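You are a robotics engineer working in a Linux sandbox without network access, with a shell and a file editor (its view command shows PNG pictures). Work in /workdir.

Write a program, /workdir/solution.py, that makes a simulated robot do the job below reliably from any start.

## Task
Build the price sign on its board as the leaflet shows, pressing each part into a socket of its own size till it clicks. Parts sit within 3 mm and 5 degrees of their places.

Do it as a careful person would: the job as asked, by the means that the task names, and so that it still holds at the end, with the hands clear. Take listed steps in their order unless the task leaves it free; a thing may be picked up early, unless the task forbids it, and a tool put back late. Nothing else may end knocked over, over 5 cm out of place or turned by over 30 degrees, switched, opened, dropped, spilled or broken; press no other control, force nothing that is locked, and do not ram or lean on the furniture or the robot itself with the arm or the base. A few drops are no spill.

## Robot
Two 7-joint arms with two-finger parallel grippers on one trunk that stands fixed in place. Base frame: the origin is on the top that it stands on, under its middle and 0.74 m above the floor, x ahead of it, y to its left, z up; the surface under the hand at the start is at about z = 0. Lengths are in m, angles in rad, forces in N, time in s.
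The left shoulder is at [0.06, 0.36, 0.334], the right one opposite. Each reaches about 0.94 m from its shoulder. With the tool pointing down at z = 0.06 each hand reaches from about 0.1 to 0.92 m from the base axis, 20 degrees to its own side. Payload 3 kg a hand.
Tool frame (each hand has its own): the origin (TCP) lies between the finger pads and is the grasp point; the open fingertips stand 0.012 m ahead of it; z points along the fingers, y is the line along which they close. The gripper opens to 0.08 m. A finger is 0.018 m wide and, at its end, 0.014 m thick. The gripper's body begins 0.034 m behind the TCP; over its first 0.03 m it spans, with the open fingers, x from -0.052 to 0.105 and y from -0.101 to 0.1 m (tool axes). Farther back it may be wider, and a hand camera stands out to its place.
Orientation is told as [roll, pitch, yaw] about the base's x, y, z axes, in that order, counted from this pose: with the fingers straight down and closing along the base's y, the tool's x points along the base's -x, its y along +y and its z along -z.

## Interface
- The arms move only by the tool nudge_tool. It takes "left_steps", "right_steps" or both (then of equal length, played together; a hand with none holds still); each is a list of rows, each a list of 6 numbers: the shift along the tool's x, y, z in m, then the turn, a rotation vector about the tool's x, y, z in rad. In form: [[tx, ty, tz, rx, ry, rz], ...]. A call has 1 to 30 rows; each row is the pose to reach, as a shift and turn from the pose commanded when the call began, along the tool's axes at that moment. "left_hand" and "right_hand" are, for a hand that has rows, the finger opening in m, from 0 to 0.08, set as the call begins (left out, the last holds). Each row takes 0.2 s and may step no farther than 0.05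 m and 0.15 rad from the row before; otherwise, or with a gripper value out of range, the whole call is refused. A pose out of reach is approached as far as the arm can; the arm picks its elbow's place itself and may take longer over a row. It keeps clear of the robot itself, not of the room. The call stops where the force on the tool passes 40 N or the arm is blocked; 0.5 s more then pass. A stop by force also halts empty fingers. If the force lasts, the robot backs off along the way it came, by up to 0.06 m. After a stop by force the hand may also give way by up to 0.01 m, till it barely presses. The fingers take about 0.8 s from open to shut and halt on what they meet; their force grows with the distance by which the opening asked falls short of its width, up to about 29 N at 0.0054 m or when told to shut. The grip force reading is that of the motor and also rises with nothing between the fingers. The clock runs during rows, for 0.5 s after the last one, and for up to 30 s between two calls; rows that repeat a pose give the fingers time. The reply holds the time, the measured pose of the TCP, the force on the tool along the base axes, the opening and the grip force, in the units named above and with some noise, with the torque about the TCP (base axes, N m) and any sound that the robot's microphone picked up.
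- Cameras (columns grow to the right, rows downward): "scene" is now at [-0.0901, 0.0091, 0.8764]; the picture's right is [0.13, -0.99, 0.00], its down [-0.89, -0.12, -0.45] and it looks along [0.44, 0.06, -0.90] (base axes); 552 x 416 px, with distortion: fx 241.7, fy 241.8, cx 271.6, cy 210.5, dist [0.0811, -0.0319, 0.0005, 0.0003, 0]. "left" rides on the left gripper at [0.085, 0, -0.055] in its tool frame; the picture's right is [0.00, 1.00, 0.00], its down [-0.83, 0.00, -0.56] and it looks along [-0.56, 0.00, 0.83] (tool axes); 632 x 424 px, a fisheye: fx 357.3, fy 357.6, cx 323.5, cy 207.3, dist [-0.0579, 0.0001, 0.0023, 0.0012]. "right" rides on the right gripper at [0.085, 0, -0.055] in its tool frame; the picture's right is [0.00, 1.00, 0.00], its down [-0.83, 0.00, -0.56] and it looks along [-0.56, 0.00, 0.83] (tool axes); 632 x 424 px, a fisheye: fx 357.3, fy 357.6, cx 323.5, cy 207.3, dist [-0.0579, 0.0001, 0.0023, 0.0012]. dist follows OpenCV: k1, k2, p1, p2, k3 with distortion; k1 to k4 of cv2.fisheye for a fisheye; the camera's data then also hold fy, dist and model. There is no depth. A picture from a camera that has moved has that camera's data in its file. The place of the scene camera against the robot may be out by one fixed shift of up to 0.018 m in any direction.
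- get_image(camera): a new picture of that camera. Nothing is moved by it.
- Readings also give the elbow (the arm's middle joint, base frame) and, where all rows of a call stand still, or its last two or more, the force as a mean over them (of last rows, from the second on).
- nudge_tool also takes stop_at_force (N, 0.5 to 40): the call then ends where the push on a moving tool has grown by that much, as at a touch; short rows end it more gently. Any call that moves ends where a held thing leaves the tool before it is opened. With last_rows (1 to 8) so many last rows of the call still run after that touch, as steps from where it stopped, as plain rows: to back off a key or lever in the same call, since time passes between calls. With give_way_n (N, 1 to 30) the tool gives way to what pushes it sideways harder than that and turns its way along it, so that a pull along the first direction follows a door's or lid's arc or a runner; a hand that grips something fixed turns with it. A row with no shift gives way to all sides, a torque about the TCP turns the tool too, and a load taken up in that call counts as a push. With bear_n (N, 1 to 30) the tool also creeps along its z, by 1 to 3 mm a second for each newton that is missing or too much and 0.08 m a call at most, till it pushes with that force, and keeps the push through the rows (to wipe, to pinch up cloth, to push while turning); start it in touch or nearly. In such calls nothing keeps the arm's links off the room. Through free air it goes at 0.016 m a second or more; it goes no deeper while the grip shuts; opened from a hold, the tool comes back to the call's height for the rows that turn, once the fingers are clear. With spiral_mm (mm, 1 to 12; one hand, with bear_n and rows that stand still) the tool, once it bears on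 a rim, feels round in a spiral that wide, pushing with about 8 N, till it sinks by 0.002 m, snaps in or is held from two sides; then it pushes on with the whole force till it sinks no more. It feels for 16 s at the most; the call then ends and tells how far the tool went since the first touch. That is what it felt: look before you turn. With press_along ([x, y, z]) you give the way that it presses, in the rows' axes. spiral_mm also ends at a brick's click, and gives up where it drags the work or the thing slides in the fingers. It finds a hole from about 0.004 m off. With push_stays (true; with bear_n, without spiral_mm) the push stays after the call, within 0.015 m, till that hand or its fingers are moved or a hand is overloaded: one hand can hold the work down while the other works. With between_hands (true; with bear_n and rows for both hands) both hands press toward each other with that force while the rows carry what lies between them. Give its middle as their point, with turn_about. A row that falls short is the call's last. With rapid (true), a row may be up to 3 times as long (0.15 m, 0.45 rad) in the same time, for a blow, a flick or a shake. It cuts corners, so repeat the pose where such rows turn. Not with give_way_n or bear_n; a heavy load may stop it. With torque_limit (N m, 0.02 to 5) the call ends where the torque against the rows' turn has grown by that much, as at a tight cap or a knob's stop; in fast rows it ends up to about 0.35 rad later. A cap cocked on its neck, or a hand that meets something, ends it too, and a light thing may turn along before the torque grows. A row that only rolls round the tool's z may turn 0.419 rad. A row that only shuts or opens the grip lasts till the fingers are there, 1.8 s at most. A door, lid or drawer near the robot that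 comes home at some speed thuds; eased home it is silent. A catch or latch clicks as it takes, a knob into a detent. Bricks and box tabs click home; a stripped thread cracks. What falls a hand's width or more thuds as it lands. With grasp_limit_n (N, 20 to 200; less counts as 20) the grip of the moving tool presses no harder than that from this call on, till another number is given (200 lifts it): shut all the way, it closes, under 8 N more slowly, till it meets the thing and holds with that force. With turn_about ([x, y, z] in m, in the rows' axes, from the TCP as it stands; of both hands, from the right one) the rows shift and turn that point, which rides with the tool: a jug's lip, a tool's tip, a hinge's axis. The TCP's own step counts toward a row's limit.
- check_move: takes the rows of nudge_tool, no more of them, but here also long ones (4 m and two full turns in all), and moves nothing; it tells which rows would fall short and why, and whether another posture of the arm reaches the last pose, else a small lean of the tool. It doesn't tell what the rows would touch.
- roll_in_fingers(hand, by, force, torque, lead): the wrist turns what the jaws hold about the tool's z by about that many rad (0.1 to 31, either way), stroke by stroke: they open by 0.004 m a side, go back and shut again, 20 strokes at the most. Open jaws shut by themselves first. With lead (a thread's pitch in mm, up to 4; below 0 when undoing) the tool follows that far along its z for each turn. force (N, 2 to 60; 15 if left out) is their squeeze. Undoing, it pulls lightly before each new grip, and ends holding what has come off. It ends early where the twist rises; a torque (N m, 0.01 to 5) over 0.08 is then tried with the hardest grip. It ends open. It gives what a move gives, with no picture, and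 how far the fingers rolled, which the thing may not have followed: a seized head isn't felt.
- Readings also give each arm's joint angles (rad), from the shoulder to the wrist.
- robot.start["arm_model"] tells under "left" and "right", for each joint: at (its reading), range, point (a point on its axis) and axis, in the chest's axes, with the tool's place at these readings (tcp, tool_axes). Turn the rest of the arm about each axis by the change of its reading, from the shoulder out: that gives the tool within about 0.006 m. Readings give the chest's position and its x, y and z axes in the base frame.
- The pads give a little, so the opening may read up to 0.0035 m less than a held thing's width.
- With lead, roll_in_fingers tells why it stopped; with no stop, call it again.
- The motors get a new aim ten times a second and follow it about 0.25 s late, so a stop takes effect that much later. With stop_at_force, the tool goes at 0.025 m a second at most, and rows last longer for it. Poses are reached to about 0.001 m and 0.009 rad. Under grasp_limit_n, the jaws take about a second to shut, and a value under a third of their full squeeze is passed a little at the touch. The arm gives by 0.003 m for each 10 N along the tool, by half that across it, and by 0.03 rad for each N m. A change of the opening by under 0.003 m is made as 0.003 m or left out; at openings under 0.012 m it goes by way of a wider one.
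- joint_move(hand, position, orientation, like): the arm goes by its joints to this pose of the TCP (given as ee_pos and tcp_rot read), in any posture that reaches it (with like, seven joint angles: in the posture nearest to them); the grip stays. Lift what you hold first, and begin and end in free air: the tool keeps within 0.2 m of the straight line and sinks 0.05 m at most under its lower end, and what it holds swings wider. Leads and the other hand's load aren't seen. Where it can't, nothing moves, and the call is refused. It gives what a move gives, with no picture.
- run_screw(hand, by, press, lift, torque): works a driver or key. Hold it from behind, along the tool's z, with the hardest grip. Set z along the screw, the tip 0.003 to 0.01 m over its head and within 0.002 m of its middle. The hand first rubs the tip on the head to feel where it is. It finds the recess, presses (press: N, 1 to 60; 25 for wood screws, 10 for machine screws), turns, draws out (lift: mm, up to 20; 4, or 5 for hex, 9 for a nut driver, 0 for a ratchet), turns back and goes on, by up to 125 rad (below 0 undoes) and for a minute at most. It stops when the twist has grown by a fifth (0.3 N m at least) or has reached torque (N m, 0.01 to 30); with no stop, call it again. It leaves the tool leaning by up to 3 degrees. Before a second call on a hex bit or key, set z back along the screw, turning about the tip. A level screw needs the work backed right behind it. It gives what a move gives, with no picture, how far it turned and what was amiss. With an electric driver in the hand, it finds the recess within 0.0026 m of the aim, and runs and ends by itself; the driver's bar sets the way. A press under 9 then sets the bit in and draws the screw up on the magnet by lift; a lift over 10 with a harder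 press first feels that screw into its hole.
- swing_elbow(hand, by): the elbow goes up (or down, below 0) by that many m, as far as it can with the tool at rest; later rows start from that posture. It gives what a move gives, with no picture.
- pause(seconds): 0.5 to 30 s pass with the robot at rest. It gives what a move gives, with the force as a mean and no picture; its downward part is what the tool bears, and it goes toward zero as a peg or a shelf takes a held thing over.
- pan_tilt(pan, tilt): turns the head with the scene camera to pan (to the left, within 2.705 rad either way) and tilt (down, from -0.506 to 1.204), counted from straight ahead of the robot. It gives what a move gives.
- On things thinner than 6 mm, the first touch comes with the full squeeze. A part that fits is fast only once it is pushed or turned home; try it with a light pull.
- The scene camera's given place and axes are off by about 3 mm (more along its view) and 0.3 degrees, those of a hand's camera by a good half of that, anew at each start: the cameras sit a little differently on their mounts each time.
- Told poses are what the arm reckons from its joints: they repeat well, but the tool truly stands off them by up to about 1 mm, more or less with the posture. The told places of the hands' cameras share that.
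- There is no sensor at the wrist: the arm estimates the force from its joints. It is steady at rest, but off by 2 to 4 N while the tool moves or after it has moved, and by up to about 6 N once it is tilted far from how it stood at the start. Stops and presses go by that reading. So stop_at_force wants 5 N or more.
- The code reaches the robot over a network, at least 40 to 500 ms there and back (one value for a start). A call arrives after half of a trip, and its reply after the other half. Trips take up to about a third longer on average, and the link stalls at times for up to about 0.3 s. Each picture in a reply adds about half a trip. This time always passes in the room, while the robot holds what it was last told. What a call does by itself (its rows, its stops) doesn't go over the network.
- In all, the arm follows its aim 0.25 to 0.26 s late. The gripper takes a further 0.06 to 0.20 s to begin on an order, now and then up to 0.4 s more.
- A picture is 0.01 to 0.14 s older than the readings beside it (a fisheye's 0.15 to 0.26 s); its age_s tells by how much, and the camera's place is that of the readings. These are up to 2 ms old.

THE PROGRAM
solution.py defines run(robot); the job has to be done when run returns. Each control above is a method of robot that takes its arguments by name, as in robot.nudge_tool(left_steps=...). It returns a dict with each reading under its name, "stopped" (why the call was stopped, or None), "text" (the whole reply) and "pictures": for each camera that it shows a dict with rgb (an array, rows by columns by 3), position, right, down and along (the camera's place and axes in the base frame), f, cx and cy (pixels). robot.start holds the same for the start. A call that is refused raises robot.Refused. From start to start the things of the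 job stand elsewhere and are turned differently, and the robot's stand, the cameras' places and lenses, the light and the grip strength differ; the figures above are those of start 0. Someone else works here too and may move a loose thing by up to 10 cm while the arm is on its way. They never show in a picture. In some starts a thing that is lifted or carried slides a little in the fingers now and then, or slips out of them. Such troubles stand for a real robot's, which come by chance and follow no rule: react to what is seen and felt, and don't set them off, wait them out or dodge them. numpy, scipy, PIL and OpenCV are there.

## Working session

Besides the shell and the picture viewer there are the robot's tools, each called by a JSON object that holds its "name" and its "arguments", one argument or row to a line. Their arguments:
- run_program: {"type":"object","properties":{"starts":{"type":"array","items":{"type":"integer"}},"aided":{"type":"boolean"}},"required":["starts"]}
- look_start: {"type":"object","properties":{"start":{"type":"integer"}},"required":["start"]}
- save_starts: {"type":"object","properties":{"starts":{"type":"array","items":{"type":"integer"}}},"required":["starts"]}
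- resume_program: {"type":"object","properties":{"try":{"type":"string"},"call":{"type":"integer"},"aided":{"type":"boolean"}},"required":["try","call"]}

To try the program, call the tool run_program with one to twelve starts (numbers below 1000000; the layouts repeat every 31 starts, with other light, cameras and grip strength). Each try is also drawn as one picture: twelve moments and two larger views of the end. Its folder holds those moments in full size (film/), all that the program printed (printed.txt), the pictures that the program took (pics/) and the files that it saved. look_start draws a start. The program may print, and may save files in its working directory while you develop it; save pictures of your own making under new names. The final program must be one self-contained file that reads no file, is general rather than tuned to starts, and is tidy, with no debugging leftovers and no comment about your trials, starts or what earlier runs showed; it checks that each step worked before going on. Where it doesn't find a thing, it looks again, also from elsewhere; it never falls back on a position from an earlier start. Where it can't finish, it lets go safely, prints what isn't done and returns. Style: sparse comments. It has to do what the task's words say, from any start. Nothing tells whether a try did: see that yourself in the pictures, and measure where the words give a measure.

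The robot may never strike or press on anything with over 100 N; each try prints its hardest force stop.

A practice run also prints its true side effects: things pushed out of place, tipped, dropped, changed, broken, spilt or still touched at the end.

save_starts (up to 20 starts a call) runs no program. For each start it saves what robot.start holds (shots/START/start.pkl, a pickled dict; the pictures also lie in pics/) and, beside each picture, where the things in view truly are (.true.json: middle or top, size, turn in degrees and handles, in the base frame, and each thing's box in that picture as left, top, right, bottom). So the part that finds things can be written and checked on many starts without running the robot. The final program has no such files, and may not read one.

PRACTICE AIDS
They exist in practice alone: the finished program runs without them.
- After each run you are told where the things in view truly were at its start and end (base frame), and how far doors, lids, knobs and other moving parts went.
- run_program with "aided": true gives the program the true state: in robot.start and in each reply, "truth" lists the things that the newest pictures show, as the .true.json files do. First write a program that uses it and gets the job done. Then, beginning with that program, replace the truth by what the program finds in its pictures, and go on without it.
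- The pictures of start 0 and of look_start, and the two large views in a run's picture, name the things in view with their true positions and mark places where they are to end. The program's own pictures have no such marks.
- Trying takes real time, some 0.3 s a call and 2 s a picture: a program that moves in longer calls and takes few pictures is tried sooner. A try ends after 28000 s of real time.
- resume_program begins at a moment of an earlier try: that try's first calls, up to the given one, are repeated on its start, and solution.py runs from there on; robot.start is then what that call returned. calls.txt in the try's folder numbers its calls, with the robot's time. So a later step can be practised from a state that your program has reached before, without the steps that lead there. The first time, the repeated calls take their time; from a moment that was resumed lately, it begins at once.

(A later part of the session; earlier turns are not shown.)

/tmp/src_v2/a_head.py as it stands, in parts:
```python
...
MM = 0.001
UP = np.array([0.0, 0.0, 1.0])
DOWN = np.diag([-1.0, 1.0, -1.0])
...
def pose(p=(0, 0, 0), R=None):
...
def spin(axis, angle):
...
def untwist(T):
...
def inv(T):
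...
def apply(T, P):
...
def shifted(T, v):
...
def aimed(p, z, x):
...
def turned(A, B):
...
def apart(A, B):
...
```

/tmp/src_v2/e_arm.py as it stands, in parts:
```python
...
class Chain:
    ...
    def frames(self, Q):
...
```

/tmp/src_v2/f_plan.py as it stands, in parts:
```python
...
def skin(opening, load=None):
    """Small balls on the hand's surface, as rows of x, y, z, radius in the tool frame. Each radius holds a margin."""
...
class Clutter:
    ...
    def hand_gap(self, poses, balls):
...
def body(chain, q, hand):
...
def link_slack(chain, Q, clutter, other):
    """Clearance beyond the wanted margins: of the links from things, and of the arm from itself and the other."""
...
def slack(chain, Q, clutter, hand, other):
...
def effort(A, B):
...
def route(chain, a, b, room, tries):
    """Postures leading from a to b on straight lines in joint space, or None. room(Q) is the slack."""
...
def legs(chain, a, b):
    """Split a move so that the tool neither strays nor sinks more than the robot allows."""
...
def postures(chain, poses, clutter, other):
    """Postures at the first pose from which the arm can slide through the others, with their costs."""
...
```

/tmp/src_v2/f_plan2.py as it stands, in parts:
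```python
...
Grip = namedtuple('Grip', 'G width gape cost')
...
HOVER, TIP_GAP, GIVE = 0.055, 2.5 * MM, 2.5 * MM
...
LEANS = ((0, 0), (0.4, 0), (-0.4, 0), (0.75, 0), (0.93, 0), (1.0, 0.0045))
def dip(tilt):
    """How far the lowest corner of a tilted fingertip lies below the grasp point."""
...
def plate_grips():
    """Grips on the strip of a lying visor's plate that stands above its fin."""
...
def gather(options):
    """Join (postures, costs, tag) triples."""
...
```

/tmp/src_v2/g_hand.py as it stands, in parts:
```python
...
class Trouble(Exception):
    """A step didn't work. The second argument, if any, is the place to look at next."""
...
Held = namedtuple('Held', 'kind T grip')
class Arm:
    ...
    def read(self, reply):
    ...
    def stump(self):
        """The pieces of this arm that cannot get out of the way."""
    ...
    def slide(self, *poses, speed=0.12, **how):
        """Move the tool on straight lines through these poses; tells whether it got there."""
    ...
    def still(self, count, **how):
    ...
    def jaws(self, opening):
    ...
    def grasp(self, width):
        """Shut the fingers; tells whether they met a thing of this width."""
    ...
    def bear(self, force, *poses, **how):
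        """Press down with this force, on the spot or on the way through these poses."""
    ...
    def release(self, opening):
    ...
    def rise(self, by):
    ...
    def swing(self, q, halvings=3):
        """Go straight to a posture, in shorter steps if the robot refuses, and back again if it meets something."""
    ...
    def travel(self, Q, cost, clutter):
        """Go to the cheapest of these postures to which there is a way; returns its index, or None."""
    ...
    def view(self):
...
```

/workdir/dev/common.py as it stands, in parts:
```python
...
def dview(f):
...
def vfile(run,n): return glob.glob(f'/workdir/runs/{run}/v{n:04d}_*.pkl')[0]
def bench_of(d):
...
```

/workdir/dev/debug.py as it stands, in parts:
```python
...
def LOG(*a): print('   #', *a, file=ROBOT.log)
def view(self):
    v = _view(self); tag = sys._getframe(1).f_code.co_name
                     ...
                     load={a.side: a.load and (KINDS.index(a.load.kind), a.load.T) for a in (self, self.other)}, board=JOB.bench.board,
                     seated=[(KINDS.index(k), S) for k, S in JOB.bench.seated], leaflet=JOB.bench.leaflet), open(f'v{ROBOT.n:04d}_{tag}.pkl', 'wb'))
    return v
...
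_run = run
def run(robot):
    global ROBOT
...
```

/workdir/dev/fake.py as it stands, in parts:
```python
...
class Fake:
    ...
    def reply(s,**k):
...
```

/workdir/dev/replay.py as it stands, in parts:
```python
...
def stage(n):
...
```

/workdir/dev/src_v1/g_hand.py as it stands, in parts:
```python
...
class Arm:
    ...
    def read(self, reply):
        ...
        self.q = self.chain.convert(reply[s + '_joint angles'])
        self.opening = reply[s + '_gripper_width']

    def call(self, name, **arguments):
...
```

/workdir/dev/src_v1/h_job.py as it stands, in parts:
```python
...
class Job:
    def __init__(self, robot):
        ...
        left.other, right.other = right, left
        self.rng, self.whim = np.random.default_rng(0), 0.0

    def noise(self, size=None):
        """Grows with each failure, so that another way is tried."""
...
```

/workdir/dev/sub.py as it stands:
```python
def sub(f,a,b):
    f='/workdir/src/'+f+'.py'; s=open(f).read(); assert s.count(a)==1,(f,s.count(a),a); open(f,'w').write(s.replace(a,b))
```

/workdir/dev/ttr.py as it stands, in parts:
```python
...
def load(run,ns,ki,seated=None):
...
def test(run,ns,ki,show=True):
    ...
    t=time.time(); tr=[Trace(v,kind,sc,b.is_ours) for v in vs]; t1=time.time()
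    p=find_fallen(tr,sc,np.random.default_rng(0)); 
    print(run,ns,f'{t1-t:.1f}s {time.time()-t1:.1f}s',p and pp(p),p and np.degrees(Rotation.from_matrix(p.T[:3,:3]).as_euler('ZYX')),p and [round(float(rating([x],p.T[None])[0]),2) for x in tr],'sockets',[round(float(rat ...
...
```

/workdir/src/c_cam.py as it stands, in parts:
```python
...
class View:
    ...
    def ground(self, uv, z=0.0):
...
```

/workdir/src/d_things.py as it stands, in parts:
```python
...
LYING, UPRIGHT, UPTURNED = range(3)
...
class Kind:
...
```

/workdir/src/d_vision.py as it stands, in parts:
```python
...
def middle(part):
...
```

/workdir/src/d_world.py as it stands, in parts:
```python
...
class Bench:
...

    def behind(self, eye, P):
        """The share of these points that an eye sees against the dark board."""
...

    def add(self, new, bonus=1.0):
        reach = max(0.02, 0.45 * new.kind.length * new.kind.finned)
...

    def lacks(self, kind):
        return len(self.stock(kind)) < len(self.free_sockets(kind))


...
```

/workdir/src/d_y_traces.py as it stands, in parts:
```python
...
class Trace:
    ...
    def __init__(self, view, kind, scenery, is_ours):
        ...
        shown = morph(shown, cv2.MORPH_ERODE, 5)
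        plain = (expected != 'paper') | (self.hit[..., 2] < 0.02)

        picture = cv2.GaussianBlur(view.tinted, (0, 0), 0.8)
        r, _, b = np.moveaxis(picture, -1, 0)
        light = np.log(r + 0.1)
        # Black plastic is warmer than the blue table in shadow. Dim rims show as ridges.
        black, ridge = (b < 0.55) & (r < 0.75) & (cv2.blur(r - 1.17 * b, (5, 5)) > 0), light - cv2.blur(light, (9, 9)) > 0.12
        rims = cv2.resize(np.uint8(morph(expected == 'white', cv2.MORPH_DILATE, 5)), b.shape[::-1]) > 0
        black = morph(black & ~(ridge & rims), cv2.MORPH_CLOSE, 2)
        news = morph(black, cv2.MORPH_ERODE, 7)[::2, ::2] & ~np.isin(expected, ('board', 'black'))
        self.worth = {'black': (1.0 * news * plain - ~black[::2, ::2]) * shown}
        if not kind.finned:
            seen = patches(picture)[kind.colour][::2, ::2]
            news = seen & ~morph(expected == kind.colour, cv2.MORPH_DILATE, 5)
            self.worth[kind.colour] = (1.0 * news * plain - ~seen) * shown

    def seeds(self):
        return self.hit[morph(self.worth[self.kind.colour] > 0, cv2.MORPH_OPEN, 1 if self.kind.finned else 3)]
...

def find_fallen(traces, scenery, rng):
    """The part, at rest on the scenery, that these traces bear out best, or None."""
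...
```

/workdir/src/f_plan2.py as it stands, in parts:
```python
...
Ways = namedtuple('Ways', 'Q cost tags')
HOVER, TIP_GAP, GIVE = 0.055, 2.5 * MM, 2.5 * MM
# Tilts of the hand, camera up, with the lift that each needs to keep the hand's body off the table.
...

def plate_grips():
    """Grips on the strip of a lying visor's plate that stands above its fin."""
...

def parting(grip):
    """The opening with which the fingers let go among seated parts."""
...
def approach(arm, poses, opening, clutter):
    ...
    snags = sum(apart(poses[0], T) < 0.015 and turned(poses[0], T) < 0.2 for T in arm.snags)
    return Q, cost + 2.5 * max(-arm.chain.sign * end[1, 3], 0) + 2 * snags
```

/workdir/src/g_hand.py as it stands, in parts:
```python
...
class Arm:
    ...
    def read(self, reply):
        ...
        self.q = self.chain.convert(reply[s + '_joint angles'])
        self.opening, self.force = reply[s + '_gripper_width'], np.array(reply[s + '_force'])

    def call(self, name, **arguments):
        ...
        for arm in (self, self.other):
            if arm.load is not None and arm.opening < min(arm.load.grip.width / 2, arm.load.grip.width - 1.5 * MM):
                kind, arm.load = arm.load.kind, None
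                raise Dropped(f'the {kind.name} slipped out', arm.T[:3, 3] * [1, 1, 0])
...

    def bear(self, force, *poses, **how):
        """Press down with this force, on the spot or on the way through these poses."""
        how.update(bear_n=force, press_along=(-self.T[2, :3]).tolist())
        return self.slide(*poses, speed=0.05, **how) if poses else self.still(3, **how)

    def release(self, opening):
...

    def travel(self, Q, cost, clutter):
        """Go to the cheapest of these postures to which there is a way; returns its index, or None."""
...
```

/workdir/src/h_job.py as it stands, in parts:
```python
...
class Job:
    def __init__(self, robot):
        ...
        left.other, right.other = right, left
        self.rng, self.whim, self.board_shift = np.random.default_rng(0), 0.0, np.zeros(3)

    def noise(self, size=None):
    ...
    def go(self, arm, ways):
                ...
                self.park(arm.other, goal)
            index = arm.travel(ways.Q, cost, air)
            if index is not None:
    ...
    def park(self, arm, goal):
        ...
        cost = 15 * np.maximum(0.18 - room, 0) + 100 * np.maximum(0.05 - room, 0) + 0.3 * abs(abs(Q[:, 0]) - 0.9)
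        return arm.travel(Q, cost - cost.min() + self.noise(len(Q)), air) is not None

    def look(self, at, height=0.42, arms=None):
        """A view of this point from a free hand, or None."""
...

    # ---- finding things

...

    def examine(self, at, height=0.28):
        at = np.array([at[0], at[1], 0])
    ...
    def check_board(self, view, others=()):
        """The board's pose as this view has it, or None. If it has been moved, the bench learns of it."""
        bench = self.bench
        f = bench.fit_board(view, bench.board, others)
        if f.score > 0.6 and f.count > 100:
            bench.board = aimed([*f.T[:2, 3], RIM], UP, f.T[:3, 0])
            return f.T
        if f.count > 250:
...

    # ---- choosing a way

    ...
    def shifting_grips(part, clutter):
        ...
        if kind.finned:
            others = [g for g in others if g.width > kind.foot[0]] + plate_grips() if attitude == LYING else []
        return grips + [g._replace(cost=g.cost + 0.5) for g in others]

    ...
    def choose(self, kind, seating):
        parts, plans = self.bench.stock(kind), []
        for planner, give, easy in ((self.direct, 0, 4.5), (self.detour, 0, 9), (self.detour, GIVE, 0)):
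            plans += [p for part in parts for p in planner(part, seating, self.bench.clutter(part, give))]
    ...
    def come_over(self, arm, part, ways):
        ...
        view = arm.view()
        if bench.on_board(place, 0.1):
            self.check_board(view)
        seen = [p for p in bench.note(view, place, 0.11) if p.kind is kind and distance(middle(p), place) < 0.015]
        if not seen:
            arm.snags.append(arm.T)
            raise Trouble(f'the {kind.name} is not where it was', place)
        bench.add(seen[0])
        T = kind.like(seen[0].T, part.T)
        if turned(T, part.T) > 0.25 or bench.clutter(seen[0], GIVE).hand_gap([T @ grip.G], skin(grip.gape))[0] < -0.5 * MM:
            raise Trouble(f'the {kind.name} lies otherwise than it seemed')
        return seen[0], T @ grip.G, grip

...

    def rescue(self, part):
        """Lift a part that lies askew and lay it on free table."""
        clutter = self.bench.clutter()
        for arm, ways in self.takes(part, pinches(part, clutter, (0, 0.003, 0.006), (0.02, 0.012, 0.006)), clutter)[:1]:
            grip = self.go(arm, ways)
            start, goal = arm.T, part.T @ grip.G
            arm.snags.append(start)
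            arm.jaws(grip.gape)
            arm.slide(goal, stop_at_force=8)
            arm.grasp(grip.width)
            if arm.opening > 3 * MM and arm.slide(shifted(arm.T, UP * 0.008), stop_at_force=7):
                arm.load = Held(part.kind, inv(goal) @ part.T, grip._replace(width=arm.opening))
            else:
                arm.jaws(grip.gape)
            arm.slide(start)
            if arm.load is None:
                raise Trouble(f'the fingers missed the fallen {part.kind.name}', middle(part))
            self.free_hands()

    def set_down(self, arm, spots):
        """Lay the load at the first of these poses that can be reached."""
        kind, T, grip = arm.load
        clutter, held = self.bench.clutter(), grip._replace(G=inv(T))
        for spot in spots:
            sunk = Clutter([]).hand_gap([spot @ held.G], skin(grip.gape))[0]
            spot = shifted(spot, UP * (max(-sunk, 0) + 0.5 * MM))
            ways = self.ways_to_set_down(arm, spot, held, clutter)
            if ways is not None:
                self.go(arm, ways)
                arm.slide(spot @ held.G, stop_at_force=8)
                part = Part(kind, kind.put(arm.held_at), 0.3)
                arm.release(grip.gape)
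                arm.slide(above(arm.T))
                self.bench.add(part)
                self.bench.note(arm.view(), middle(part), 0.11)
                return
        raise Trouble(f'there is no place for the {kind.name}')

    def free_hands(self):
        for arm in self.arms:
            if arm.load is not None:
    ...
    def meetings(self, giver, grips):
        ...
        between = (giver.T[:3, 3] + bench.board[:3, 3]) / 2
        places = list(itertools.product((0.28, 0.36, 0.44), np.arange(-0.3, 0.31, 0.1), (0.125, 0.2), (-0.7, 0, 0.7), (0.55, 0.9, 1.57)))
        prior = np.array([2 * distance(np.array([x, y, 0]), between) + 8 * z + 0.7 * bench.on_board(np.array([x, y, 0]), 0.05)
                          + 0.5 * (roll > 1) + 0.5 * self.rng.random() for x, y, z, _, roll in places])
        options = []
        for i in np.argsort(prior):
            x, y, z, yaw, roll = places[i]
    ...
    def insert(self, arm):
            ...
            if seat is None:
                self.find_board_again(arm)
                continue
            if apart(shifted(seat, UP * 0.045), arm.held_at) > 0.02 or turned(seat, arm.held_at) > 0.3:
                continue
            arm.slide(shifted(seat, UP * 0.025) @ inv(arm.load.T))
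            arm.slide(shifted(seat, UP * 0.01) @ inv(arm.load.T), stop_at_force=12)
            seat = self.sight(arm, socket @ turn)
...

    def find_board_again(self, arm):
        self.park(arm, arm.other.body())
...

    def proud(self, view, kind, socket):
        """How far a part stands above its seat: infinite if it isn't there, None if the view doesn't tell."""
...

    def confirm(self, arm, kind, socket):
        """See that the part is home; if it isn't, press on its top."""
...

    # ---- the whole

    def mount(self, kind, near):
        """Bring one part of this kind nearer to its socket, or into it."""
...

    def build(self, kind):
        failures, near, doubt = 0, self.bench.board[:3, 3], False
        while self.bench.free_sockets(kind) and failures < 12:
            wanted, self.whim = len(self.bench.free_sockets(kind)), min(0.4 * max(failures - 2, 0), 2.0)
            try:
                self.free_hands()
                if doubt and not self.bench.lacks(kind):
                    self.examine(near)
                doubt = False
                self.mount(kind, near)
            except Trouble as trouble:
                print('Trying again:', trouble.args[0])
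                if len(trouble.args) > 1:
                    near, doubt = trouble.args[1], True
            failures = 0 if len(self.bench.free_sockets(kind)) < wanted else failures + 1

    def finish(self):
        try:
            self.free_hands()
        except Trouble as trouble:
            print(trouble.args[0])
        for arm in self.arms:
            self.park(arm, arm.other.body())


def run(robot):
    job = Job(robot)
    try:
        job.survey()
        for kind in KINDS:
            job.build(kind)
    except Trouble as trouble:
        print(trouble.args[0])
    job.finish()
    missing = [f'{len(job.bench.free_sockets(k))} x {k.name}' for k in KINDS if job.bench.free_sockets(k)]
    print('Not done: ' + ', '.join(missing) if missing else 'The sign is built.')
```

View /workdir/dev/m0.png

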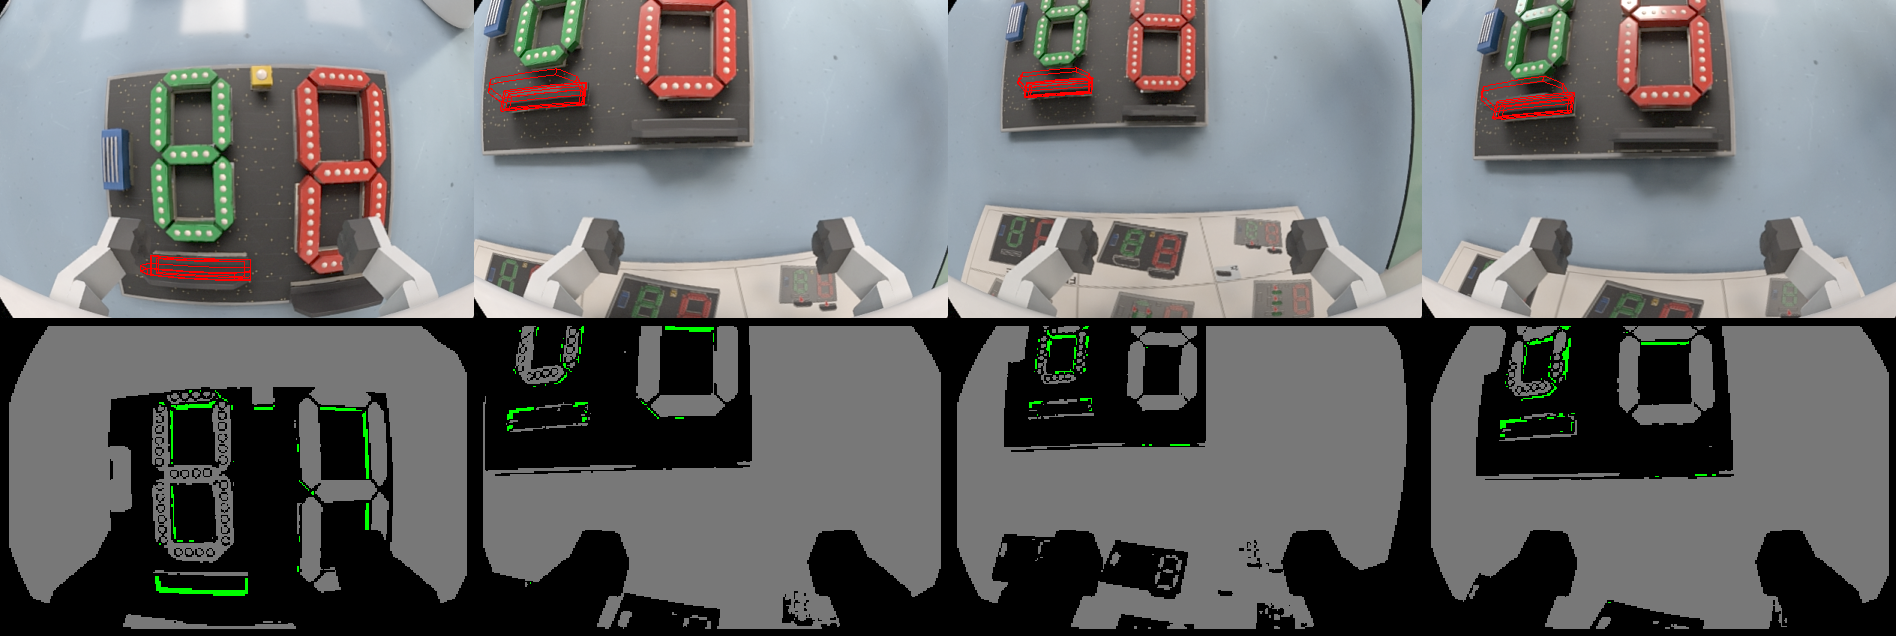

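```bash
cd /workdir/dev; export OMP_NUM_THREADS=1; python3 - <<'E'
s=open('/workdir/src/d_y_traces.py').read()
a=s.index("        plain = (exp"); b=s.index("    def seeds")
s=s[:a]+'''        plain = (expected != 'paper') | (self.hit[..., 2] < 0.02)
        level = cv2.morphologyEx(self.hit[..., 2], cv2.MORPH_GRADIENT, disc(3)) < MM

        picture = cv2.GaussianBlur(view.tinted, (0, 0), 0.8)
        colours, (r, g, b) = patches(picture), np.moveaxis(picture, -1, 0)
        # Black plastic is warmer than the blue table in shadow. Dim rims show as ridges.
        black = (b < 0.55) & (r < 0.75) & (g < 1.08 * r) & (cv2.blur(r - 1.17 * b, (5, 5)) > 0) & ~colours['red']
        rims = cv2.resize(np.uint8(morph(expected == 'white', cv2.MORPH_DILATE, 5)), b.shape[::-1]) > 0
        black = morph(black & ~(rims & (r + 0.1 > 1.13 * cv2.blur(r + 0.1, (9, 9)))), cv2.MORPH_CLOSE, 2)
        bright = np.isin(expected, ('', 'white', 'paper')) | level & ~np.isin(expected, ('board', 'black'))
        self.worth = {'black': (1.0 * (morph(black, cv2.MORPH_ERODE, 7)[::2, ::2] & bright & plain) - ~black[::2, ::2]) * shown}
        if not kind.finned:
            seen = colours[kind.colour][::2, ::2]
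            news = seen & plain & ~morph(expected == kind.colour, cv2.MORPH_DILATE, 5)
            self.worth[kind.colour] = (1.0 * news - ~seen) * shown

'''+s[b:]
open('/workdir/src/d_y_traces.py','w').write(s)
E
python3 - <<'E'
from ttr import *
for n in (1052,1078,1091,1093,1106,1124,1135,1137,1167,1169): test('024_start30',[n],6,False)
for ns in ([684,686,694,696],): test('024_start28',ns,6,False)
test('024_start30',[1052,1078,1091,1093],6,False)
test('024_start30',[1147,1149],6,True)
E
```

```text
024_start30 [1052] 0.4s 0.7s visor/0 [388.27  63.48  27.66] 94 s=0.39 [93.51 -2.54 98.5 ] [0.39] sockets [0.25]
024_start30 [1078] 0.3s 0.6s visor/0 [383.26  65.66  28.98] -90 s=0.20 [-89.57  -5.24  92.2 ] [0.2] sockets [0.16]
024_start30 [1091] 0.3s 0.6s visor/0 [375.32  27.29  31.09] -156 s=0.20 [-156.48   -2.6  -118.68] [0.2] sockets [0.13]
024_start30 [1093] 0.4s 0.6s visor/0 [383.63  79.8   36.19] 97 s=0.25 [ 97.39  20.58 102.25] [0.25] sockets [0.16]
024_start30 [1106] 0.4s 0.6s visor/0 [390.14  62.09  27.13] 94 s=0.35 [ 93.81  -5.48 102.41] [0.35] sockets [0.21]
024_start30 [1124] 0.4s 0.6s visor/0 [383.44  62.05  38.1 ] -75 s=0.25 [-75.26  -0.14 -61.47] [0.25] sockets [0.17]
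024_start30 [1135] 0.3s 0.6s visor/0 [393.3   58.37  34.56] 77 s=0.24 [77.47 -5.77 69.2 ] [0.24] sockets [-0.0]
024_start30 [1137] 0.3s 0.5s visor/0 [387.76  58.57  29.5 ] -104 s=0.19 [-103.96   -5.16   93.36] [0.19] sockets [0.06]
024_start30 [1167] 0.3s 0.6s visor/0 [385.28  97.65  32.05] -108 s=0.25 [-107.7    -3.95   79.09] [0.25] sockets [0.07]
024_start30 [1169] 0.3s 0.6s visor/0 [485.9  191.59   5.69] -94 s=0.00 [ -93.6     0.02 -100.18] [0.0] sockets [0.01]
024_start28 [684, 686, 694, 696] 1.2s 1.6s visor/0 [536.02 123.39  21.2 ] -89 s=0.53 [-88.97  -0.62 166.69] [0.69, 0.41, 0.67, 0.35] sockets [-0.21]
024_start30 [1052, 1078, 1091, 1093] 1.3s 1.6s visor/0 [385.68  61.22  28.46] -109 s=0.16 [-108.64   -6.02  105.56] [0.23, 0.13, 0.13, 0.15] sockets [0.18]
024_start30 [1147, 1149] 0.6s 0.9s visor/1 [380.28 238.24  21.09] -18 s=0.53 [-18.18  -0.04  -0.61] [0.49, 0.57] sockets [-0.06]
```

View /workdir/dev/m0.png

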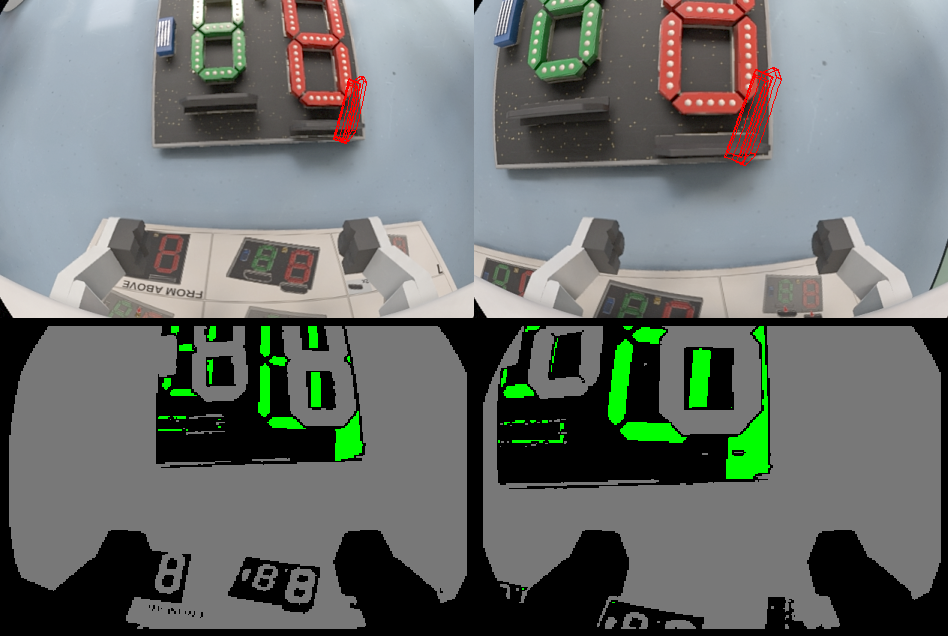

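```bash
cd /workdir/dev; export OMP_NUM_THREADS=1; grep -A3 "^114[79] " ../runs/024_start30/log.txt | cut -c1-200; python3 - <<'E'
from common import *
for n in (1147,1149,1160,1167):
    v,d=dview(vfile('024_start30',n)); b=bench_of(d); f=b.fit_board(v,b.board); print(n,f.score,f.count,untwist(b.board)*1e3)
    P=chart(b.board[:2,3]-0.3,b.board[:2,3]+0.3,3*MM,RIM); t=time.time()
    for g in board_guesses([v],P)[:3]:
        fs=[b.fit_board(v,T,reaches=(6,4,3,2,2)) for T in (g,g@spin('z',np.pi))]; print('   ',untwist(g)*1e3,[(round(f.score,2),f.count) for f in fs])
    print(time.time()-t)
E
```

```text
1147 [2746] get_image {'camera': 'left'} ->  
   # fit_board (0.5s) 0.10 n=794 [ 3.31 -1.47 -1.39 -0.44  0.93 29.44]
   # find_board (7.0s) False [  324.98    99.57    24.      -0.      -0.   -1611.55]
   # note (0.2s)  | loose 0 strays 19
--
1149 [2765] get_image {'camera': 'left'} ->  
   # find_askew (0.4s) visor/0 [398.13 203.79  52.14] 115 s=0.00
1150 [2769] joint_move {'hand': 'left', 'position': [0.5462, 0.4586, 0.407], 'like': [0.2, -0.2, 0.0, -2.1, 0.0, 1.9, -0.47], 'orientation': [0.0, 0.0, 0.666]} -> t=1911.3 p=[546.1 458.4 407.5] q=[ 0.
1151 [2771] joint_move {'hand': 'right', 'position': [0.4078, 0.1818, 0.1198], 'like': [0.78, 0.53, 0.2, -1.98, 0.53, 2.64, 1.63], 'orientation': [-0.0, 0.4, -1.1416]} -> t=1914.0 p=[407.8 181.6 119.9
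1147 0.1046320465590868 792 [  324.98    99.57    24.      -0.      -0.   -1611.55]
    [  354.98   132.57    24.      -0.      -0.   -1583.19] [(np.float64(0.2), 1097), (np.float64(0.07), 1056)]
    [  354.98   132.57    24.       0.       0.   -1533.19] [(np.float64(0.23), 1131), (np.float64(0.06), 980)]
    [  351.98   132.57    24.      -0.      -0.   -1633.19] [(np.float64(0.12), 1031), (np.float64(0.08), 1075)]
4.299110174179077
1149 0.10845724047160177 597 [  324.98    99.57    24.      -0.      -0.   -1611.55]
    [  351.98   132.57    24.       0.       0.   -1483.19] [(np.float64(0.2), 739), (np.float64(0.07), 895)]
    [ 342.98  141.57   24.      0.      0.   1550.  ] [(np.float64(0.09), 965), (np.float64(0.09), 656)]
    [  351.98   132.57    24.       0.       0.   -1533.19] [(np.float64(0.2), 726), (np.float64(0.08), 952)]
4.3172595500946045
1160 0.10642368277648746 927 [  324.98    99.57    24.      -0.      -0.   -1611.55]
    [ 345.98  138.57   24.      0.      0.   1550.  ] [(np.float64(0.13), 1008), (np.float64(0.14), 981)]
    [  339.98   132.57    24.       0.       0.   -1533.19] [(np.float64(0.28), 922), (np.float64(0.13), 945)]
    [ 348.98  132.57   24.      0.      0.   1500.  ] [(np.float64(0.1), 938), (np.float64(0.15), 1013)]
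4.384082555770874
1167 0.7173910690302101 917 [  322.06   132.18    24.      -0.      -0.   -1522.14]
    [  322.06   132.18    24.       0.       0.   -1483.19] [(np.float64(0.72), 917), (np.float64(0.12), 981)]
    [  319.06   132.18    24.       0.       0.   -1533.19] [(np.float64(0.72), 917), (np.float64(0.13), 993)]
    [  325.06   135.18    24.       0.       0.   -1433.19] [(np.float64(0.31), 1052), (np.float64(0.11), 976)]
4.4342687129974365
```

```bash
cd /workdir/dev; export OMP_NUM_THREADS=1; python3 - <<'E'
from sub import sub
sub('d_vision','''def board_guesses(views, P):
    """Poses at which a dark plate with pale rims is seen, the best first."""
    picture, _ = mosaic(views, P)
    dark = np.clip(0.62 - cv2.erode(picture[..., 2], disc(5)), -0.2, 0.2)
''','''def board_guesses(views, P, bare):
    """Poses at which a dark plate is seen, this share of it with pale rims; the best first."""
    picture, shown = mosaic(views, P)
    dark = np.clip(0.62 - cv2.erode(picture[..., 2], disc(5)), -0.2, 0.2) * shown
''')
sub('d_vision','''    ridges = np.clip(light - cv2.blur(light, (7, 7)), -0.2, 0.4)
''','''    ridges = np.clip(light - cv2.blur(light, (7, 7)), -0.2, 0.4) * bare
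''')
sub('d_world','''board_guesses(views, P)[:3]''','''board_guesses(views, P, 1 - len(self.seated) / 18)[:3]''')
E
python3 - <<'E'
from common import *
for n in (1147,1149,1160,1167,1137,1135,1124,1106,1093,1091,1078,1052,1014):
    v,d=dview(vfile('024_start30',n)); b=bench_of(d); B=b.board
    P=chart(b.board[:2,3]-0.3,b.board[:2,3]+0.3,3*MM,RIM); t=time.time()
    print(n,b.find_board([v],P),untwist(b.board)[[0,1,5]]*1e3,untwist(B)[[0,1,5]]*1e3)
E
cat > t.py <<'E'
from replay import *
for n in map(int,sys.argv[1:]):
    V,b=stage(n); B=b.board; gaze=np.mean([v.ground([v.size/2])[0][1] for v in V]); area=[-0.06,gaze-0.62],[0.76,gaze+0.62]
    ok=b.find_board(V,chart(*area,3*MM,RIM)); print(n,ok,round(apart(B,b.board)*1e3,1),round(turned(B,b.board),3),end='; ',flush=True)
E
python3 t.py $(seq 0 2 30) > r0.txt & python3 t.py $(seq 1 2 29) > r1.txt; wait; cat r0.txt r1.txt
```

```text
1147 False [  324.98    99.57 -1611.55] [  324.98    99.57 -1611.55]
1149 False [  324.98    99.57 -1611.55] [  324.98    99.57 -1611.55]
1160 False [  324.98    99.57 -1611.55] [  324.98    99.57 -1611.55]
1167 False [  322.06   132.18 -1522.14] [  322.06   132.18 -1522.14]
1137 True [  324.86    99.65 -1611.69] [  324.98    99.57 -1611.55]
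1135 False [  323.03   101.62 -1577.32] [  323.03   101.62 -1577.32]
1124 False [  323.03   101.62 -1577.32] [  323.03   101.62 -1577.32]
1106 True [  321.9     99.71 -1580.23] [  321.9    100.37 -1577.36]
1093 False [  320.94   101.03 -1549.83] [  320.94   101.03 -1549.83]
1091 False [  319.67   101.36 -1546.85] [  319.67   101.36 -1546.85]
1078 False [  319.67   101.36 -1546.85] [  319.67   101.36 -1546.85]
1052 True [  319.4    100.55 -1546.01] [  319.67   101.36 -1546.85]
1014 False [  319.85    99.81 -1551.4 ] [  319.85    99.81 -1551.4 ]
0 True 0.0 0.0; 2 True 0.0 0.0; 4 True 0.0 0.0; 6 True 0.0 0.0; 8 True 0.0 0.0; 10 True 0.0 0.0; 12 True 0.0 0.0; 14 True 0.0 0.0; 16 True 0.0 0.0; 18 True 0.0 0.0; 20 True 0.0 0.0; 22 True 0.0 0.0; 24 True 0.0 0.0; 26 True 0.0 0.0; 28 True 0.0 0.0; 30 True 0.0 0.0; 1 True 0.0 0.0; 3 True 0.0 0.0; 5 True 0.0 0.0; 7 True 0.0 0.0; 9 True 0.0 0.0; 11 True 0.0 0.0; 13 True 0.0 0.0; 15 True 0.0 0.0; 17 True 0.0 0.0; 19 True 0.0 0.0; 21 True 0.0 0.0; 23 True 0.0 0.0; 25 True 0.0 0.0; 27 True 0.0 0.0; 29 True 0.0 0.0; 
```

```bash
cd /workdir/dev; export OMP_NUM_THREADS=1; python3 - <<'E'
from sub import sub
def between(f,a,b,new):
    p=f'/workdir/src/{f}.py'; s=open(p).read(); i=s.index(a); j=s.index(b,i) if b else len(s); open(p,'w').write(s[:i]+new+s[j:])

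sub('h_job','''        self.rng, self.whim, self.board_shift = np.random.default_rng(0), 0.0, np.zeros(3)
''','''        self.rng, self.whim = np.random.default_rng(0), 0.0
        self.board_shift, self.board_lost = np.zeros(3), False
''')
between('h_job','    def look(self','    # ---- finding things','''    def look(self, at, height=0.42, slant=(0, 0), arms=None):
        """A view of this point from a hand's camera, or None."""
        air = self.bench.airspace()
        for arm in arms or sorted(self.arms, key=lambda a: abs(a.chain.base[1] - at[1])):
            options = []
            for lean, side in [(0, 0)] + list(itertools.product((0.25, 0.55), np.arange(6) * np.pi / 3)):
                offset = lean * np.array([np.cos(side), np.sin(side)])
                eye, extra = at + height * np.r_[offset, 1], 3 * np.linalg.norm(offset - slant) + 2 * self.noise()
                for roll in np.arange(8) * np.pi / 4:
                    T = aimed(eye, at - eye, [np.sin(roll), np.cos(roll), 0]) @ inv(LENS)
                    if air.hand_gap([T], skin(0.08))[0] > 0.02:
                        Q, cost = postures(arm.chain, [T], air, arm.other.stump())
                        options.append((Q, cost + extra + 0.7 * abs(np.sin(roll)), None))
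            ways = gather(options)
            if ways is not None:
                try:
                    self.go(arm, ways)
                except Dropped:
                    raise
                except Trouble:
                    continue
                if arm.load is None:
                    arm.jaws(0.08)
                return arm.view()
        return None

''')
between('h_job','    def examine(self','    # ---- choosing a way','''    def examine(self, at, height=0.3, slant=(0, 0)):
        at = np.array([at[0], at[1], 0])
        view = self.look(at, height, slant)
        if view is not None:
            if self.bench.on_board(at, 0.15) and self.check_board(view) is None and self.board_lost:
                self.find_board_again()
            self.bench.note(view, at, 0.7 * height)
        return view

    def check_board(self, view, others=()):
        """The board's pose as this view has it, or None."""
        f = self.bench.fit_board(view, self.bench.board, others)
        self.board_lost = f.score < 0.35 and f.count > 250
        if f.score < 0.6 or f.count < 100:
            return None
        self.bench.board = aimed([*f.T[:2, 3], RIM], UP, f.T[:3, 0])
        return f.T

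    def find_board_again(self, arms=None):
        centre, views = self.bench.board[:3, 3] * [1, 1, 0], []
        for y in (0, 0.12, -0.12):
            views += filter(None, [self.look(centre + [0, y, 0], arms=arms)])
            if views and (self.check_board(views[-1]) is not None
                          or self.bench.find_board(views, chart(centre[:2] - 0.3, centre[:2] + 0.3, 3 * MM, RIM))):
                return
        raise Trouble('the board was not found again')

    def search(self, kind, near, limit):
        """Look here, then at up to so many places more, till every wanted part of this kind is known."""
        bench, trust = self.bench, 0.5 + 0.1 * self.whim
        board = bench.board[:3, 3]
        places = [np.array([x, bench.leaflet[1, 3] + y, 0]) for x in (0.12, 0.31, 0.5) for y in (-0.44, -0.22, 0, 0.22, 0.44)]
        places = sorted(places + [board], key=lambda p: distance(p, near) - 0.15 * (p is board))
        for at in [near] + places[:limit]:
            view = self.examine(at + [*(self.noise(2) - self.whim / 2) * 0.04, 0])
            if view and bench.lacks(kind, trust):
                suspect = bench.find_fallen(kind, [view], trust, self.rng)[0]
                if suspect and suspect.score > 0.1 or at is board and kind.finned:
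                    self.investigate(kind, middle(suspect) if suspect and suspect.score > 0.1 else at, trust)
            if not bench.lacks(kind, trust):
                break

    def investigate(self, kind, at, trust):
        """Look at a place from all round, and deal with a part of this kind that lies askew there."""
        bench, height = self.bench, 0.26 if kind.finned else 0.22
        views = [self.examine(at, height, 0.55 * side) for side in CIRCLE[::4]]
        if any(views) and bench.lacks(kind, trust):
            part, socket = bench.find_fallen(kind, list(filter(None, views)), trust, self.rng)
            if socket is not None:
                self.press_in(kind, socket)
            elif part and part.score > (0.06 - 0.015 * self.whim if kind.finned else 0.2):
                self.rescue(part)

''')
sub('h_job','''        if bench.on_board(place, 0.1):
            self.check_board(view)
''','''        if bench.on_board(place, 0.1) and self.check_board(view) is None and self.board_lost:
            raise Trouble('the board is not where it was', bench.board[:3, 3])
''')
sub('h_job','''            arm.snags.append(arm.T)
            raise Trouble(f'the {kind.name} is not where it was', place)
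''','''            arm.snags.append(arm.T)
            bench.forget(*[p for p in bench.loose if distance(middle(p), place) < 0.01 and p.kind is kind])
            raise Trouble(f'the {kind.name} is not where it was', place)
''')
sub('h_job','''        T = kind.like(seen[0].T, part.T)
        if turned(T, part.T) > 0.25 or bench.clutter(seen[0], GIVE).hand_gap([T @ grip.G], skin(grip.gape))[0] < -0.5 * MM:
''','''        T = kind.like(seen[0].T, part.T)
        planned, gap = (bench.clutter(seen[0]).hand_gap([S @ grip.G], skin(grip.gape))[0] for S in (part.T, T))
        if turned(T, part.T) > 0.25 or gap < np.clip(planned, -GIVE, 0) - 3 * MM:
''')
between('h_job','    def rescue(self','    def set_down','''    def rescue(self, part):
        """Lift a part that lies askew and lay it on free table."""
        bench, kind = self.bench, part.kind
        bench.forget(*[p for p in bench.loose if distance(middle(p), middle(part)) < 0.015 and p.kind.colour == kind.colour])
        bench.strays = [s for s in bench.strays if distance(s.V.mean(0), middle(part)) > kind.length / 2 + 0.015]
        for give in (0, GIVE / 2, GIVE):
            clutter = bench.clutter(give=give)
            grips = pinches(part, clutter, np.arange(-0.003, 0.7 * kind.height, 0.003), (0.02, 0.012, 0.006))
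            takes = self.takes(part, grips + plate_grips(part), clutter)
            if takes:
                break
        else:
            raise Trouble(f'no hand gets at the fallen {kind.name}', middle(part))
        arm, ways = takes[0]
        grip = self.go(arm, ways)
        start, goal = arm.T, part.T @ grip.G
        arm.snags.append(start)
        arm.jaws(grip.gape)
        arm.slide(goal, stop_at_force=7)
        if apart(arm.T, goal) < 3 * MM:
            arm.grasp(grip.width)
            if arm.opening > 2.5 * MM and arm.slide(shifted(arm.T, UP * 0.008), stop_at_force=6):
                arm.load = Held(kind, inv(grip.G), grip._replace(width=arm.opening, gape=max(grip.gape, arm.opening + 0.012)))
            else:
                arm.jaws(grip.gape)
        arm.slide(start)
        if arm.load is None:
            raise Trouble(f'the fingers missed the fallen {kind.name}', middle(part))
        self.set_down(arm, self.spots(kind, kind.resting(arm.held_at), middle(part)))

    def press_in(self, kind, socket):
        """Press home a part that has come to stand in its socket."""
        bench = self.bench
        part = Part(kind, bench.board @ socket, 1)
        grips = [Grip(aimed([0, 0, kind.height + 0.012], -UP, side), 0, 0, 0) for side in np.c_[CIRCLE[::4], np.zeros(4)]]
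        for arm, ways in self.takes(part, grips, bench.clutter())[:1]:
            self.go(arm, ways)
            if self.press_top(arm, kind, socket):
                return bench.seat(kind, socket)
        raise Trouble(f'the {kind.name} could not be pressed home', middle(part))

''')
sub('h_job','''                self.find_board_again(arm)
''','''                self.find_board_again([arm])
''')
sub('h_job','''            arm.slide(shifted(seat, UP * 0.025) @ inv(arm.load.T))
            arm.slide(''','''            arm.slide(shifted(seat, UP * 0.032) @ inv(arm.load.T))
            arm.slide(''')
between('h_job','    def find_board_again(self, arm):','    def proud(self','')
between('h_job','    def confirm(self','    # ---- the whole','''    def press_top(self, arm, kind, socket):
        """Press on a part in its socket with shut fingers; tells whether it clicked or is as low as it should be."""
        seat, start = self.bench.board @ socket, arm.T
        tool = min((seat @ spin('z', k * np.pi / 2) @ pose(R=DOWN) for k in range(4)), key=lambda T: turned(T, start))
        tool, arm.clicked = shifted(tool, UP * (kind.height + 0.012)), False
        arm.jaws(0.0)
        arm.slide(shifted(tool, UP * 0.016))
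        arm.slide(shifted(tool, UP * -0.009), speed=0.01, stop_at_force=24)
        low = abs(arm.T[2, 3] - tool[2, 3]) < 1.2 * MM
        arm.slide(start)
        return arm.clicked or low

    def confirm(self, arm, kind, socket):
        """See that the part is home; if it isn't, press on its top."""
        proud = self.proud(arm.view(), kind, socket)
        home = arm.clicked and (proud is None or proud < 1.5 * MM)
        if not (home or (arm.clicked or proud != np.inf) and any(self.press_top(arm, kind, socket) for _ in range(2))):
            raise Trouble(f'the {kind.name} is not in its socket', (self.bench.board @ socket)[:3, 3])
        self.bench.seat(kind, socket)

''')
sub('h_job','''    def mount(self, kind, near):''','''    def mount(self, kind):''')
sub('h_job','''        bench = self.bench
        self.search(kind, near)
        if not bench.stock(kind):
            raise Trouble(f'no {kind.name} was found')
''','''        bench = self.bench
''')
between('h_job','    def build(self','def run(robot)','''    def build(self, kind):
        bench, failures, near = self.bench, 0, None
        while bench.free_sockets(kind) and failures < 12:
            wanted, self.whim = len(bench.free_sockets(kind)), min(0.4 * max(failures - 2, 0), 2.0)
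            try:
                self.free_hands()
                if near is not None or not bench.stock(kind):
                    limit = 5 if bench.stock(kind) and failures < 4 else 16
                    self.search(kind, bench.board[:3, 3] if near is None else near, limit)
                    near = None
                if bench.stock(kind):
                    self.mount(kind)
                elif len(bench.free_sockets(kind)) == wanted:
                    failures += 2
                    raise Trouble(f'no {kind.name} was found')
            except Trouble as trouble:
                print('Trying again:', trouble.args[0])
                near = trouble.args[1] if len(trouble.args) > 1 else near
            failures = 0 if len(bench.free_sockets(kind)) < wanted else failures + 1

    def finish(self):
        """Put down what is held and draw both arms back."""
        for _ in range(3):
            try:
                self.free_hands()
            except Trouble as trouble:
                print('Trying again:', trouble.args[0])
                self.whim += 1
        for arm in self.arms:
            if arm.load is not None:
                arm.slide(shifted(arm.T, UP * -arm.T[2, 3]), stop_at_force=6)
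                arm.release(arm.load.grip.gape)
                arm.rise(0.06)
            self.park(arm, arm.other.body())


''')
sub('d_world','''    def lacks(self, kind):
        return len(self.stock(kind)) < len(self.free_sockets(kind))
''','''    def lacks(self, kind, trust):
        return sum(p.score > trust for p in self.stock(kind)) < len(self.free_sockets(kind))
''')
sub('d_world','''    def behind(self''','''    def find_fallen(self, kind, views, trust, rng):
        """The part that best explains what is amiss in these views, and the free socket that it stands in; each may be None."""
        scenery = self.scenery(lambda p: p.kind.colour == kind.colour and p.score <= trust)
        traces = [Trace(view, kind, scenery, self.is_ours) for view in views]
        part = best_fit(traces, scenery, rng)
        rate, socket = max(((rating(traces, (self.board @ S)[None])[0], S) for S in self.free_sockets(kind)), key=lambda r: r[0])
        return part, socket if part and rate > max(0.8 * part.score, 0.05) else None

    def behind(self''')
sub('d_y_traces','def find_fallen(traces','def best_fit(traces')

# grips
between('f_plan2','def plate_grips','def parting','''def plate_grips(part):
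    """Grips on the strip of a lying visor's plate that stands above its fin."""
    if not part.kind.finned or abs(part.T[2, 1]) < 0.9:
        return []
    side = spin('z', np.pi * (part.T[2, 1] < 0))
    return [Grip(side @ aimed([x, TIP_GAP + dip(tilt), 0.00425], [0, -1, 0], [1, 0, 0]) @ spin('z', half) @ spin('y', tilt),
                 0.0085, 0.021, abs(tilt) + 25 * abs(x)) for x in (0, 0.025, -0.025) for tilt, _ in LEANS for half in (0, np.pi)]


def pinches(part, clutter, raises=(0,), spares=(0.014, 0.008)):
    """Grips that do to shift a part however it lies, and on whose way the fingers meet nothing else."""
    kind, out = part.kind, []
    level = aimed(middle(part), UP, part.T[:3, 0] if abs(part.T[2, 0]) < 0.9 else part.T[:3, 1])
    P = apply(inv(level) @ part.T, kind.cloud[0])
    centre, size = (P.min(0) + P.max(0)) / 2, np.ptp(P, axis=0)
    for axis, off, skew, (tilt, lift), up in itertools.product((0, 1), (0, 0.2, -0.2, 0.36, -0.36), (0, 0.35, -0.35), LEANS, raises):
        if skew and not (axis and off):
            continue
        place = centre + off * size * np.eye(3)[1 - axis]
        under = P[abs(P - place)[:, 1 - axis] < 0.009, 2].min()
        for half in (0, np.pi):
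            T = aimed([0, 0, 0], -UP, np.eye(3)[1 - axis]) @ spin('z', half + skew) @ spin('y', tilt)
            T[:3, 3] = [*(place - 0.006 * T[:3, 2])[:2], under + up + lift + dip(tilt) + TIP_GAP]
            x, y, z = apply(inv(T), P).T
            swept, held = y[(abs(x) < 0.009) & (z < 0.012)], y[(abs(x) < 0.008) & (abs(z - 0.002) < 0.007)]
            if len(held) < 8 or np.ptp(swept) > min(np.ptp(held) + 0.005, 0.077):
                continue
            T, width = level @ T @ pose([0, (swept.min() + swept.max()) / 2, 0]), np.ptp(swept)
            if clutter.hand_gap([T], skin(width))[0] > -MM:
                cost = abs(tilt) + 3 * abs(off) + 3 * abs(skew) + 0.6 * (axis == 0) + 150 * lift + 1.8 * abs(up) / size[2]
                out += [Grip(inv(part.T) @ T, width * (1 - abs(skew) / 2), min(width + spare, 0.08), cost + 80 * (spares[0] - spare))
                        for spare in spares]
    return out


''')
sub('h_job','''            others = [g for g in others if g.width > kind.foot[0]] + plate_grips() if attitude == LYING else []
''','''            others = others + plate_grips(part) if attitude == LYING else []
''')
sub('h_job','''((self.direct, 0, 4.5), (self.detour, 0, 9), (self.detour, GIVE, 0))''','''((self.direct, 0, 4.5), (self.detour, 0, 9), (self.detour, GIVE / 2, 12), (self.detour, GIVE, 0))''')
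sub('f_plan2','HOVER, TIP_GAP, GIVE = 0.055, 2.5 * MM, 2.5 * MM','HOVER, TIP_GAP, GIVE = 0.055, 2.5 * MM, 5 * MM')
sub('f_plan2','+ 2 * snags','+ 3 * snags')

# arm
sub('g_hand','''        self.opening, self.force = reply[s + '_gripper_width'], np.array(reply[s + '_force'])
''','''        self.opening = reply[s + '_gripper_width']
''')
sub('g_hand','''            if arm.load is not None and arm.opening < min(arm.load.grip.width / 2, arm.load.grip.width - 1.5 * MM):
''','''            told = f'({arm.side} hand): the held thing left' in str(reply['stopped'])
            if arm.load is not None and (told or arm.opening < arm.load.grip.width / 2):
''')
sub('g_hand','''    def bear(self, force, *poses, **how):
        """Press down with this force, on the spot or on the way through these poses."""
        how.update(bear_n=force, press_along=(-self.T[2, :3]).tolist())
        return self.slide(*poses, speed=0.05, **how) if poses else self.still(3, **how)
''','''    def bear(self, force, **how):
        self.still(3, bear_n=force, press_along=(-self.T[2, :3]).tolist(), **how)
''')
between('g_hand','    def travel(self','    def view(self','''    def travel(self, Q, cost, clutter, fence):
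        """Go to the cheapest of these postures to which there is a way; returns its index, or None.
        A load stays within the fence if it can."""
        other, hand = self.other.body(), self.skin()
        cost = cost + effort(Q, self.q) + 99 * (link_slack(self.chain, Q, clutter, other) < -0.012)

        def room(V):
            return slack(self.chain, V, clutter, hand, other)

        def fenced(goal):
            limit = min(fence(self.chain.frames([self.q, goal])[0][:, 8]).min() - 0.02, 0)
            return lambda V: np.minimum(room(V), fence(self.chain.frames(V)[0][:, 8]) - limit)

        for attempt in range(5):
            if cost.min() > 90:
                break
            best, tries = cost.argmin(), 200 + 100 * attempt
            path = self.load and route(self.chain, self.q, Q[best], fenced(Q[best]), 2 * tries) or route(self.chain, self.q, Q[best], room, tries)
            if path and all(self.swing(q) for via in path for q in legs(self.chain, self.q, via)):
                return best
            cost = cost + 1.5 * (effort(Q, Q[best]) < 0.6)
            self.snags += [self.chain.tool(Q[best])] * (attempt == 0)
        return None

''')
sub('h_job','arm.travel(ways.Q, cost, air)','arm.travel(ways.Q, cost, air, self.bench.fence)')
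sub('h_job','self.noise(len(Q)), air) is not None','self.noise(len(Q)), air, self.bench.fence)')
sub('h_job','        return arm.travel(Q, cost - cost.min()','        arm.travel(Q, cost - cost.min()')
sub('d_world','''    def add(self, new''','''    def fence(self, P):
        """How far these points lie inside the room from which a part would fall within reach."""
        x, y, z = apply(inv(self.leaflet), P).T
        return np.min([-0.07 - x, P[:, 0] - 0.15, self.edge - 0.13 - y, y + 0.42, 0.25 - z], axis=0)

    def add(self, new''')
sub('h_job','''                          + 0.5 * (roll > 1) + 0.5 * self.rng.random() for x, y, z, _, roll in places])
''','''                          + 0.5 * (roll > 1) + 0.5 * self.rng.random() for x, y, z, _, roll in places])
        prior -= 12 * np.minimum(bench.fence(np.array(places)[:, :3]) - 0.03, 0)
''')
sub('h_job','''itertools.product((0.28, 0.36, 0.44), np.arange(-0.3, 0.31, 0.1),''','''itertools.product((0.28, 0.35, 0.42), np.arange(-0.3, 0.41, 0.1),''')
E
sed -i "s/wrap(Bench, 'find_askew'.*/wrap(Bench, 'find_fallen', lambda r, b, k, views, *a: f'{len(views)} views {r[0] and pp(r[0])} {r[0] and np.degrees(Rotation.from_matrix(r[0].T[:3, :3]).as_euler(\"ZYX\"))} socket {r[1] is not None}')\nwrap(Job, 'press_top', lambda r, *a: f'{r}')\nwrap(Job, 'find_board_again', lambda r, *a: 'done')/; s/leaflet=JOB.bench.leaflet)/leaflet=JOB.bench.leaflet, edge=JOB.bench.edge, loose=[(KINDS.index(p.kind), p.T, p.score) for p in JOB.bench.loose])/" debug.py
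sed -i 's/p=find_fallen(tr,sc/p=best_fit(tr,sc/' ttr.py
(python3 replay.py $(seq 0 2 30) > r0.txt &  python3 replay.py $(seq 1 2 29) > r1.txt; wait); sort -n r0.txt r1.txt | cut -c1-24 | tr '\n' ';'
```

```text
0 8s 3434112 strays 5 vi;1 9s 3434112 strays 7 vi;2 8s 3434112 strays 10 v;3 8s 3434112 strays 3 bl;4 9s 3434112 strays 4 vi;5 10s 3434112 strays 4 v;6 9s 3434112 strays 3 ye;7 9s 3434112 strays 6 vi;8 8s 3443112 strays 6 bl;9 9s 2534112 strays 4 vi;10 8s 3434112 strays 6 v;11 9s 3434112 strays 5 v;12 9s 3434112 strays 6 v;13 8s 3434112 strays 5 y;14 9s 3434112 strays 6 v;15 11s 3434112 strays 3 ;16 9s 3434112 strays 6 v;17 9s 3434112 strays 10 ;18 9s 3434112 strays 3 v;19 11s 3434112 strays 4 ;20 9s 3434112 strays 5 v;21 10s 3434112 strays 6 ;22 8s 3434112 strays 4 v;23 9s 3434112 strays 5 v;24 10s 3434112 strays 4 ;25 10s 3434112 strays 9 ;26 10s 3434112 strays 8 ;27 9s 3434112 strays 5 v;28 11s 3434112 strays 5 ;29 9s 3434112 strays 6 v;30 10s 3434112 strays 4 ;
```

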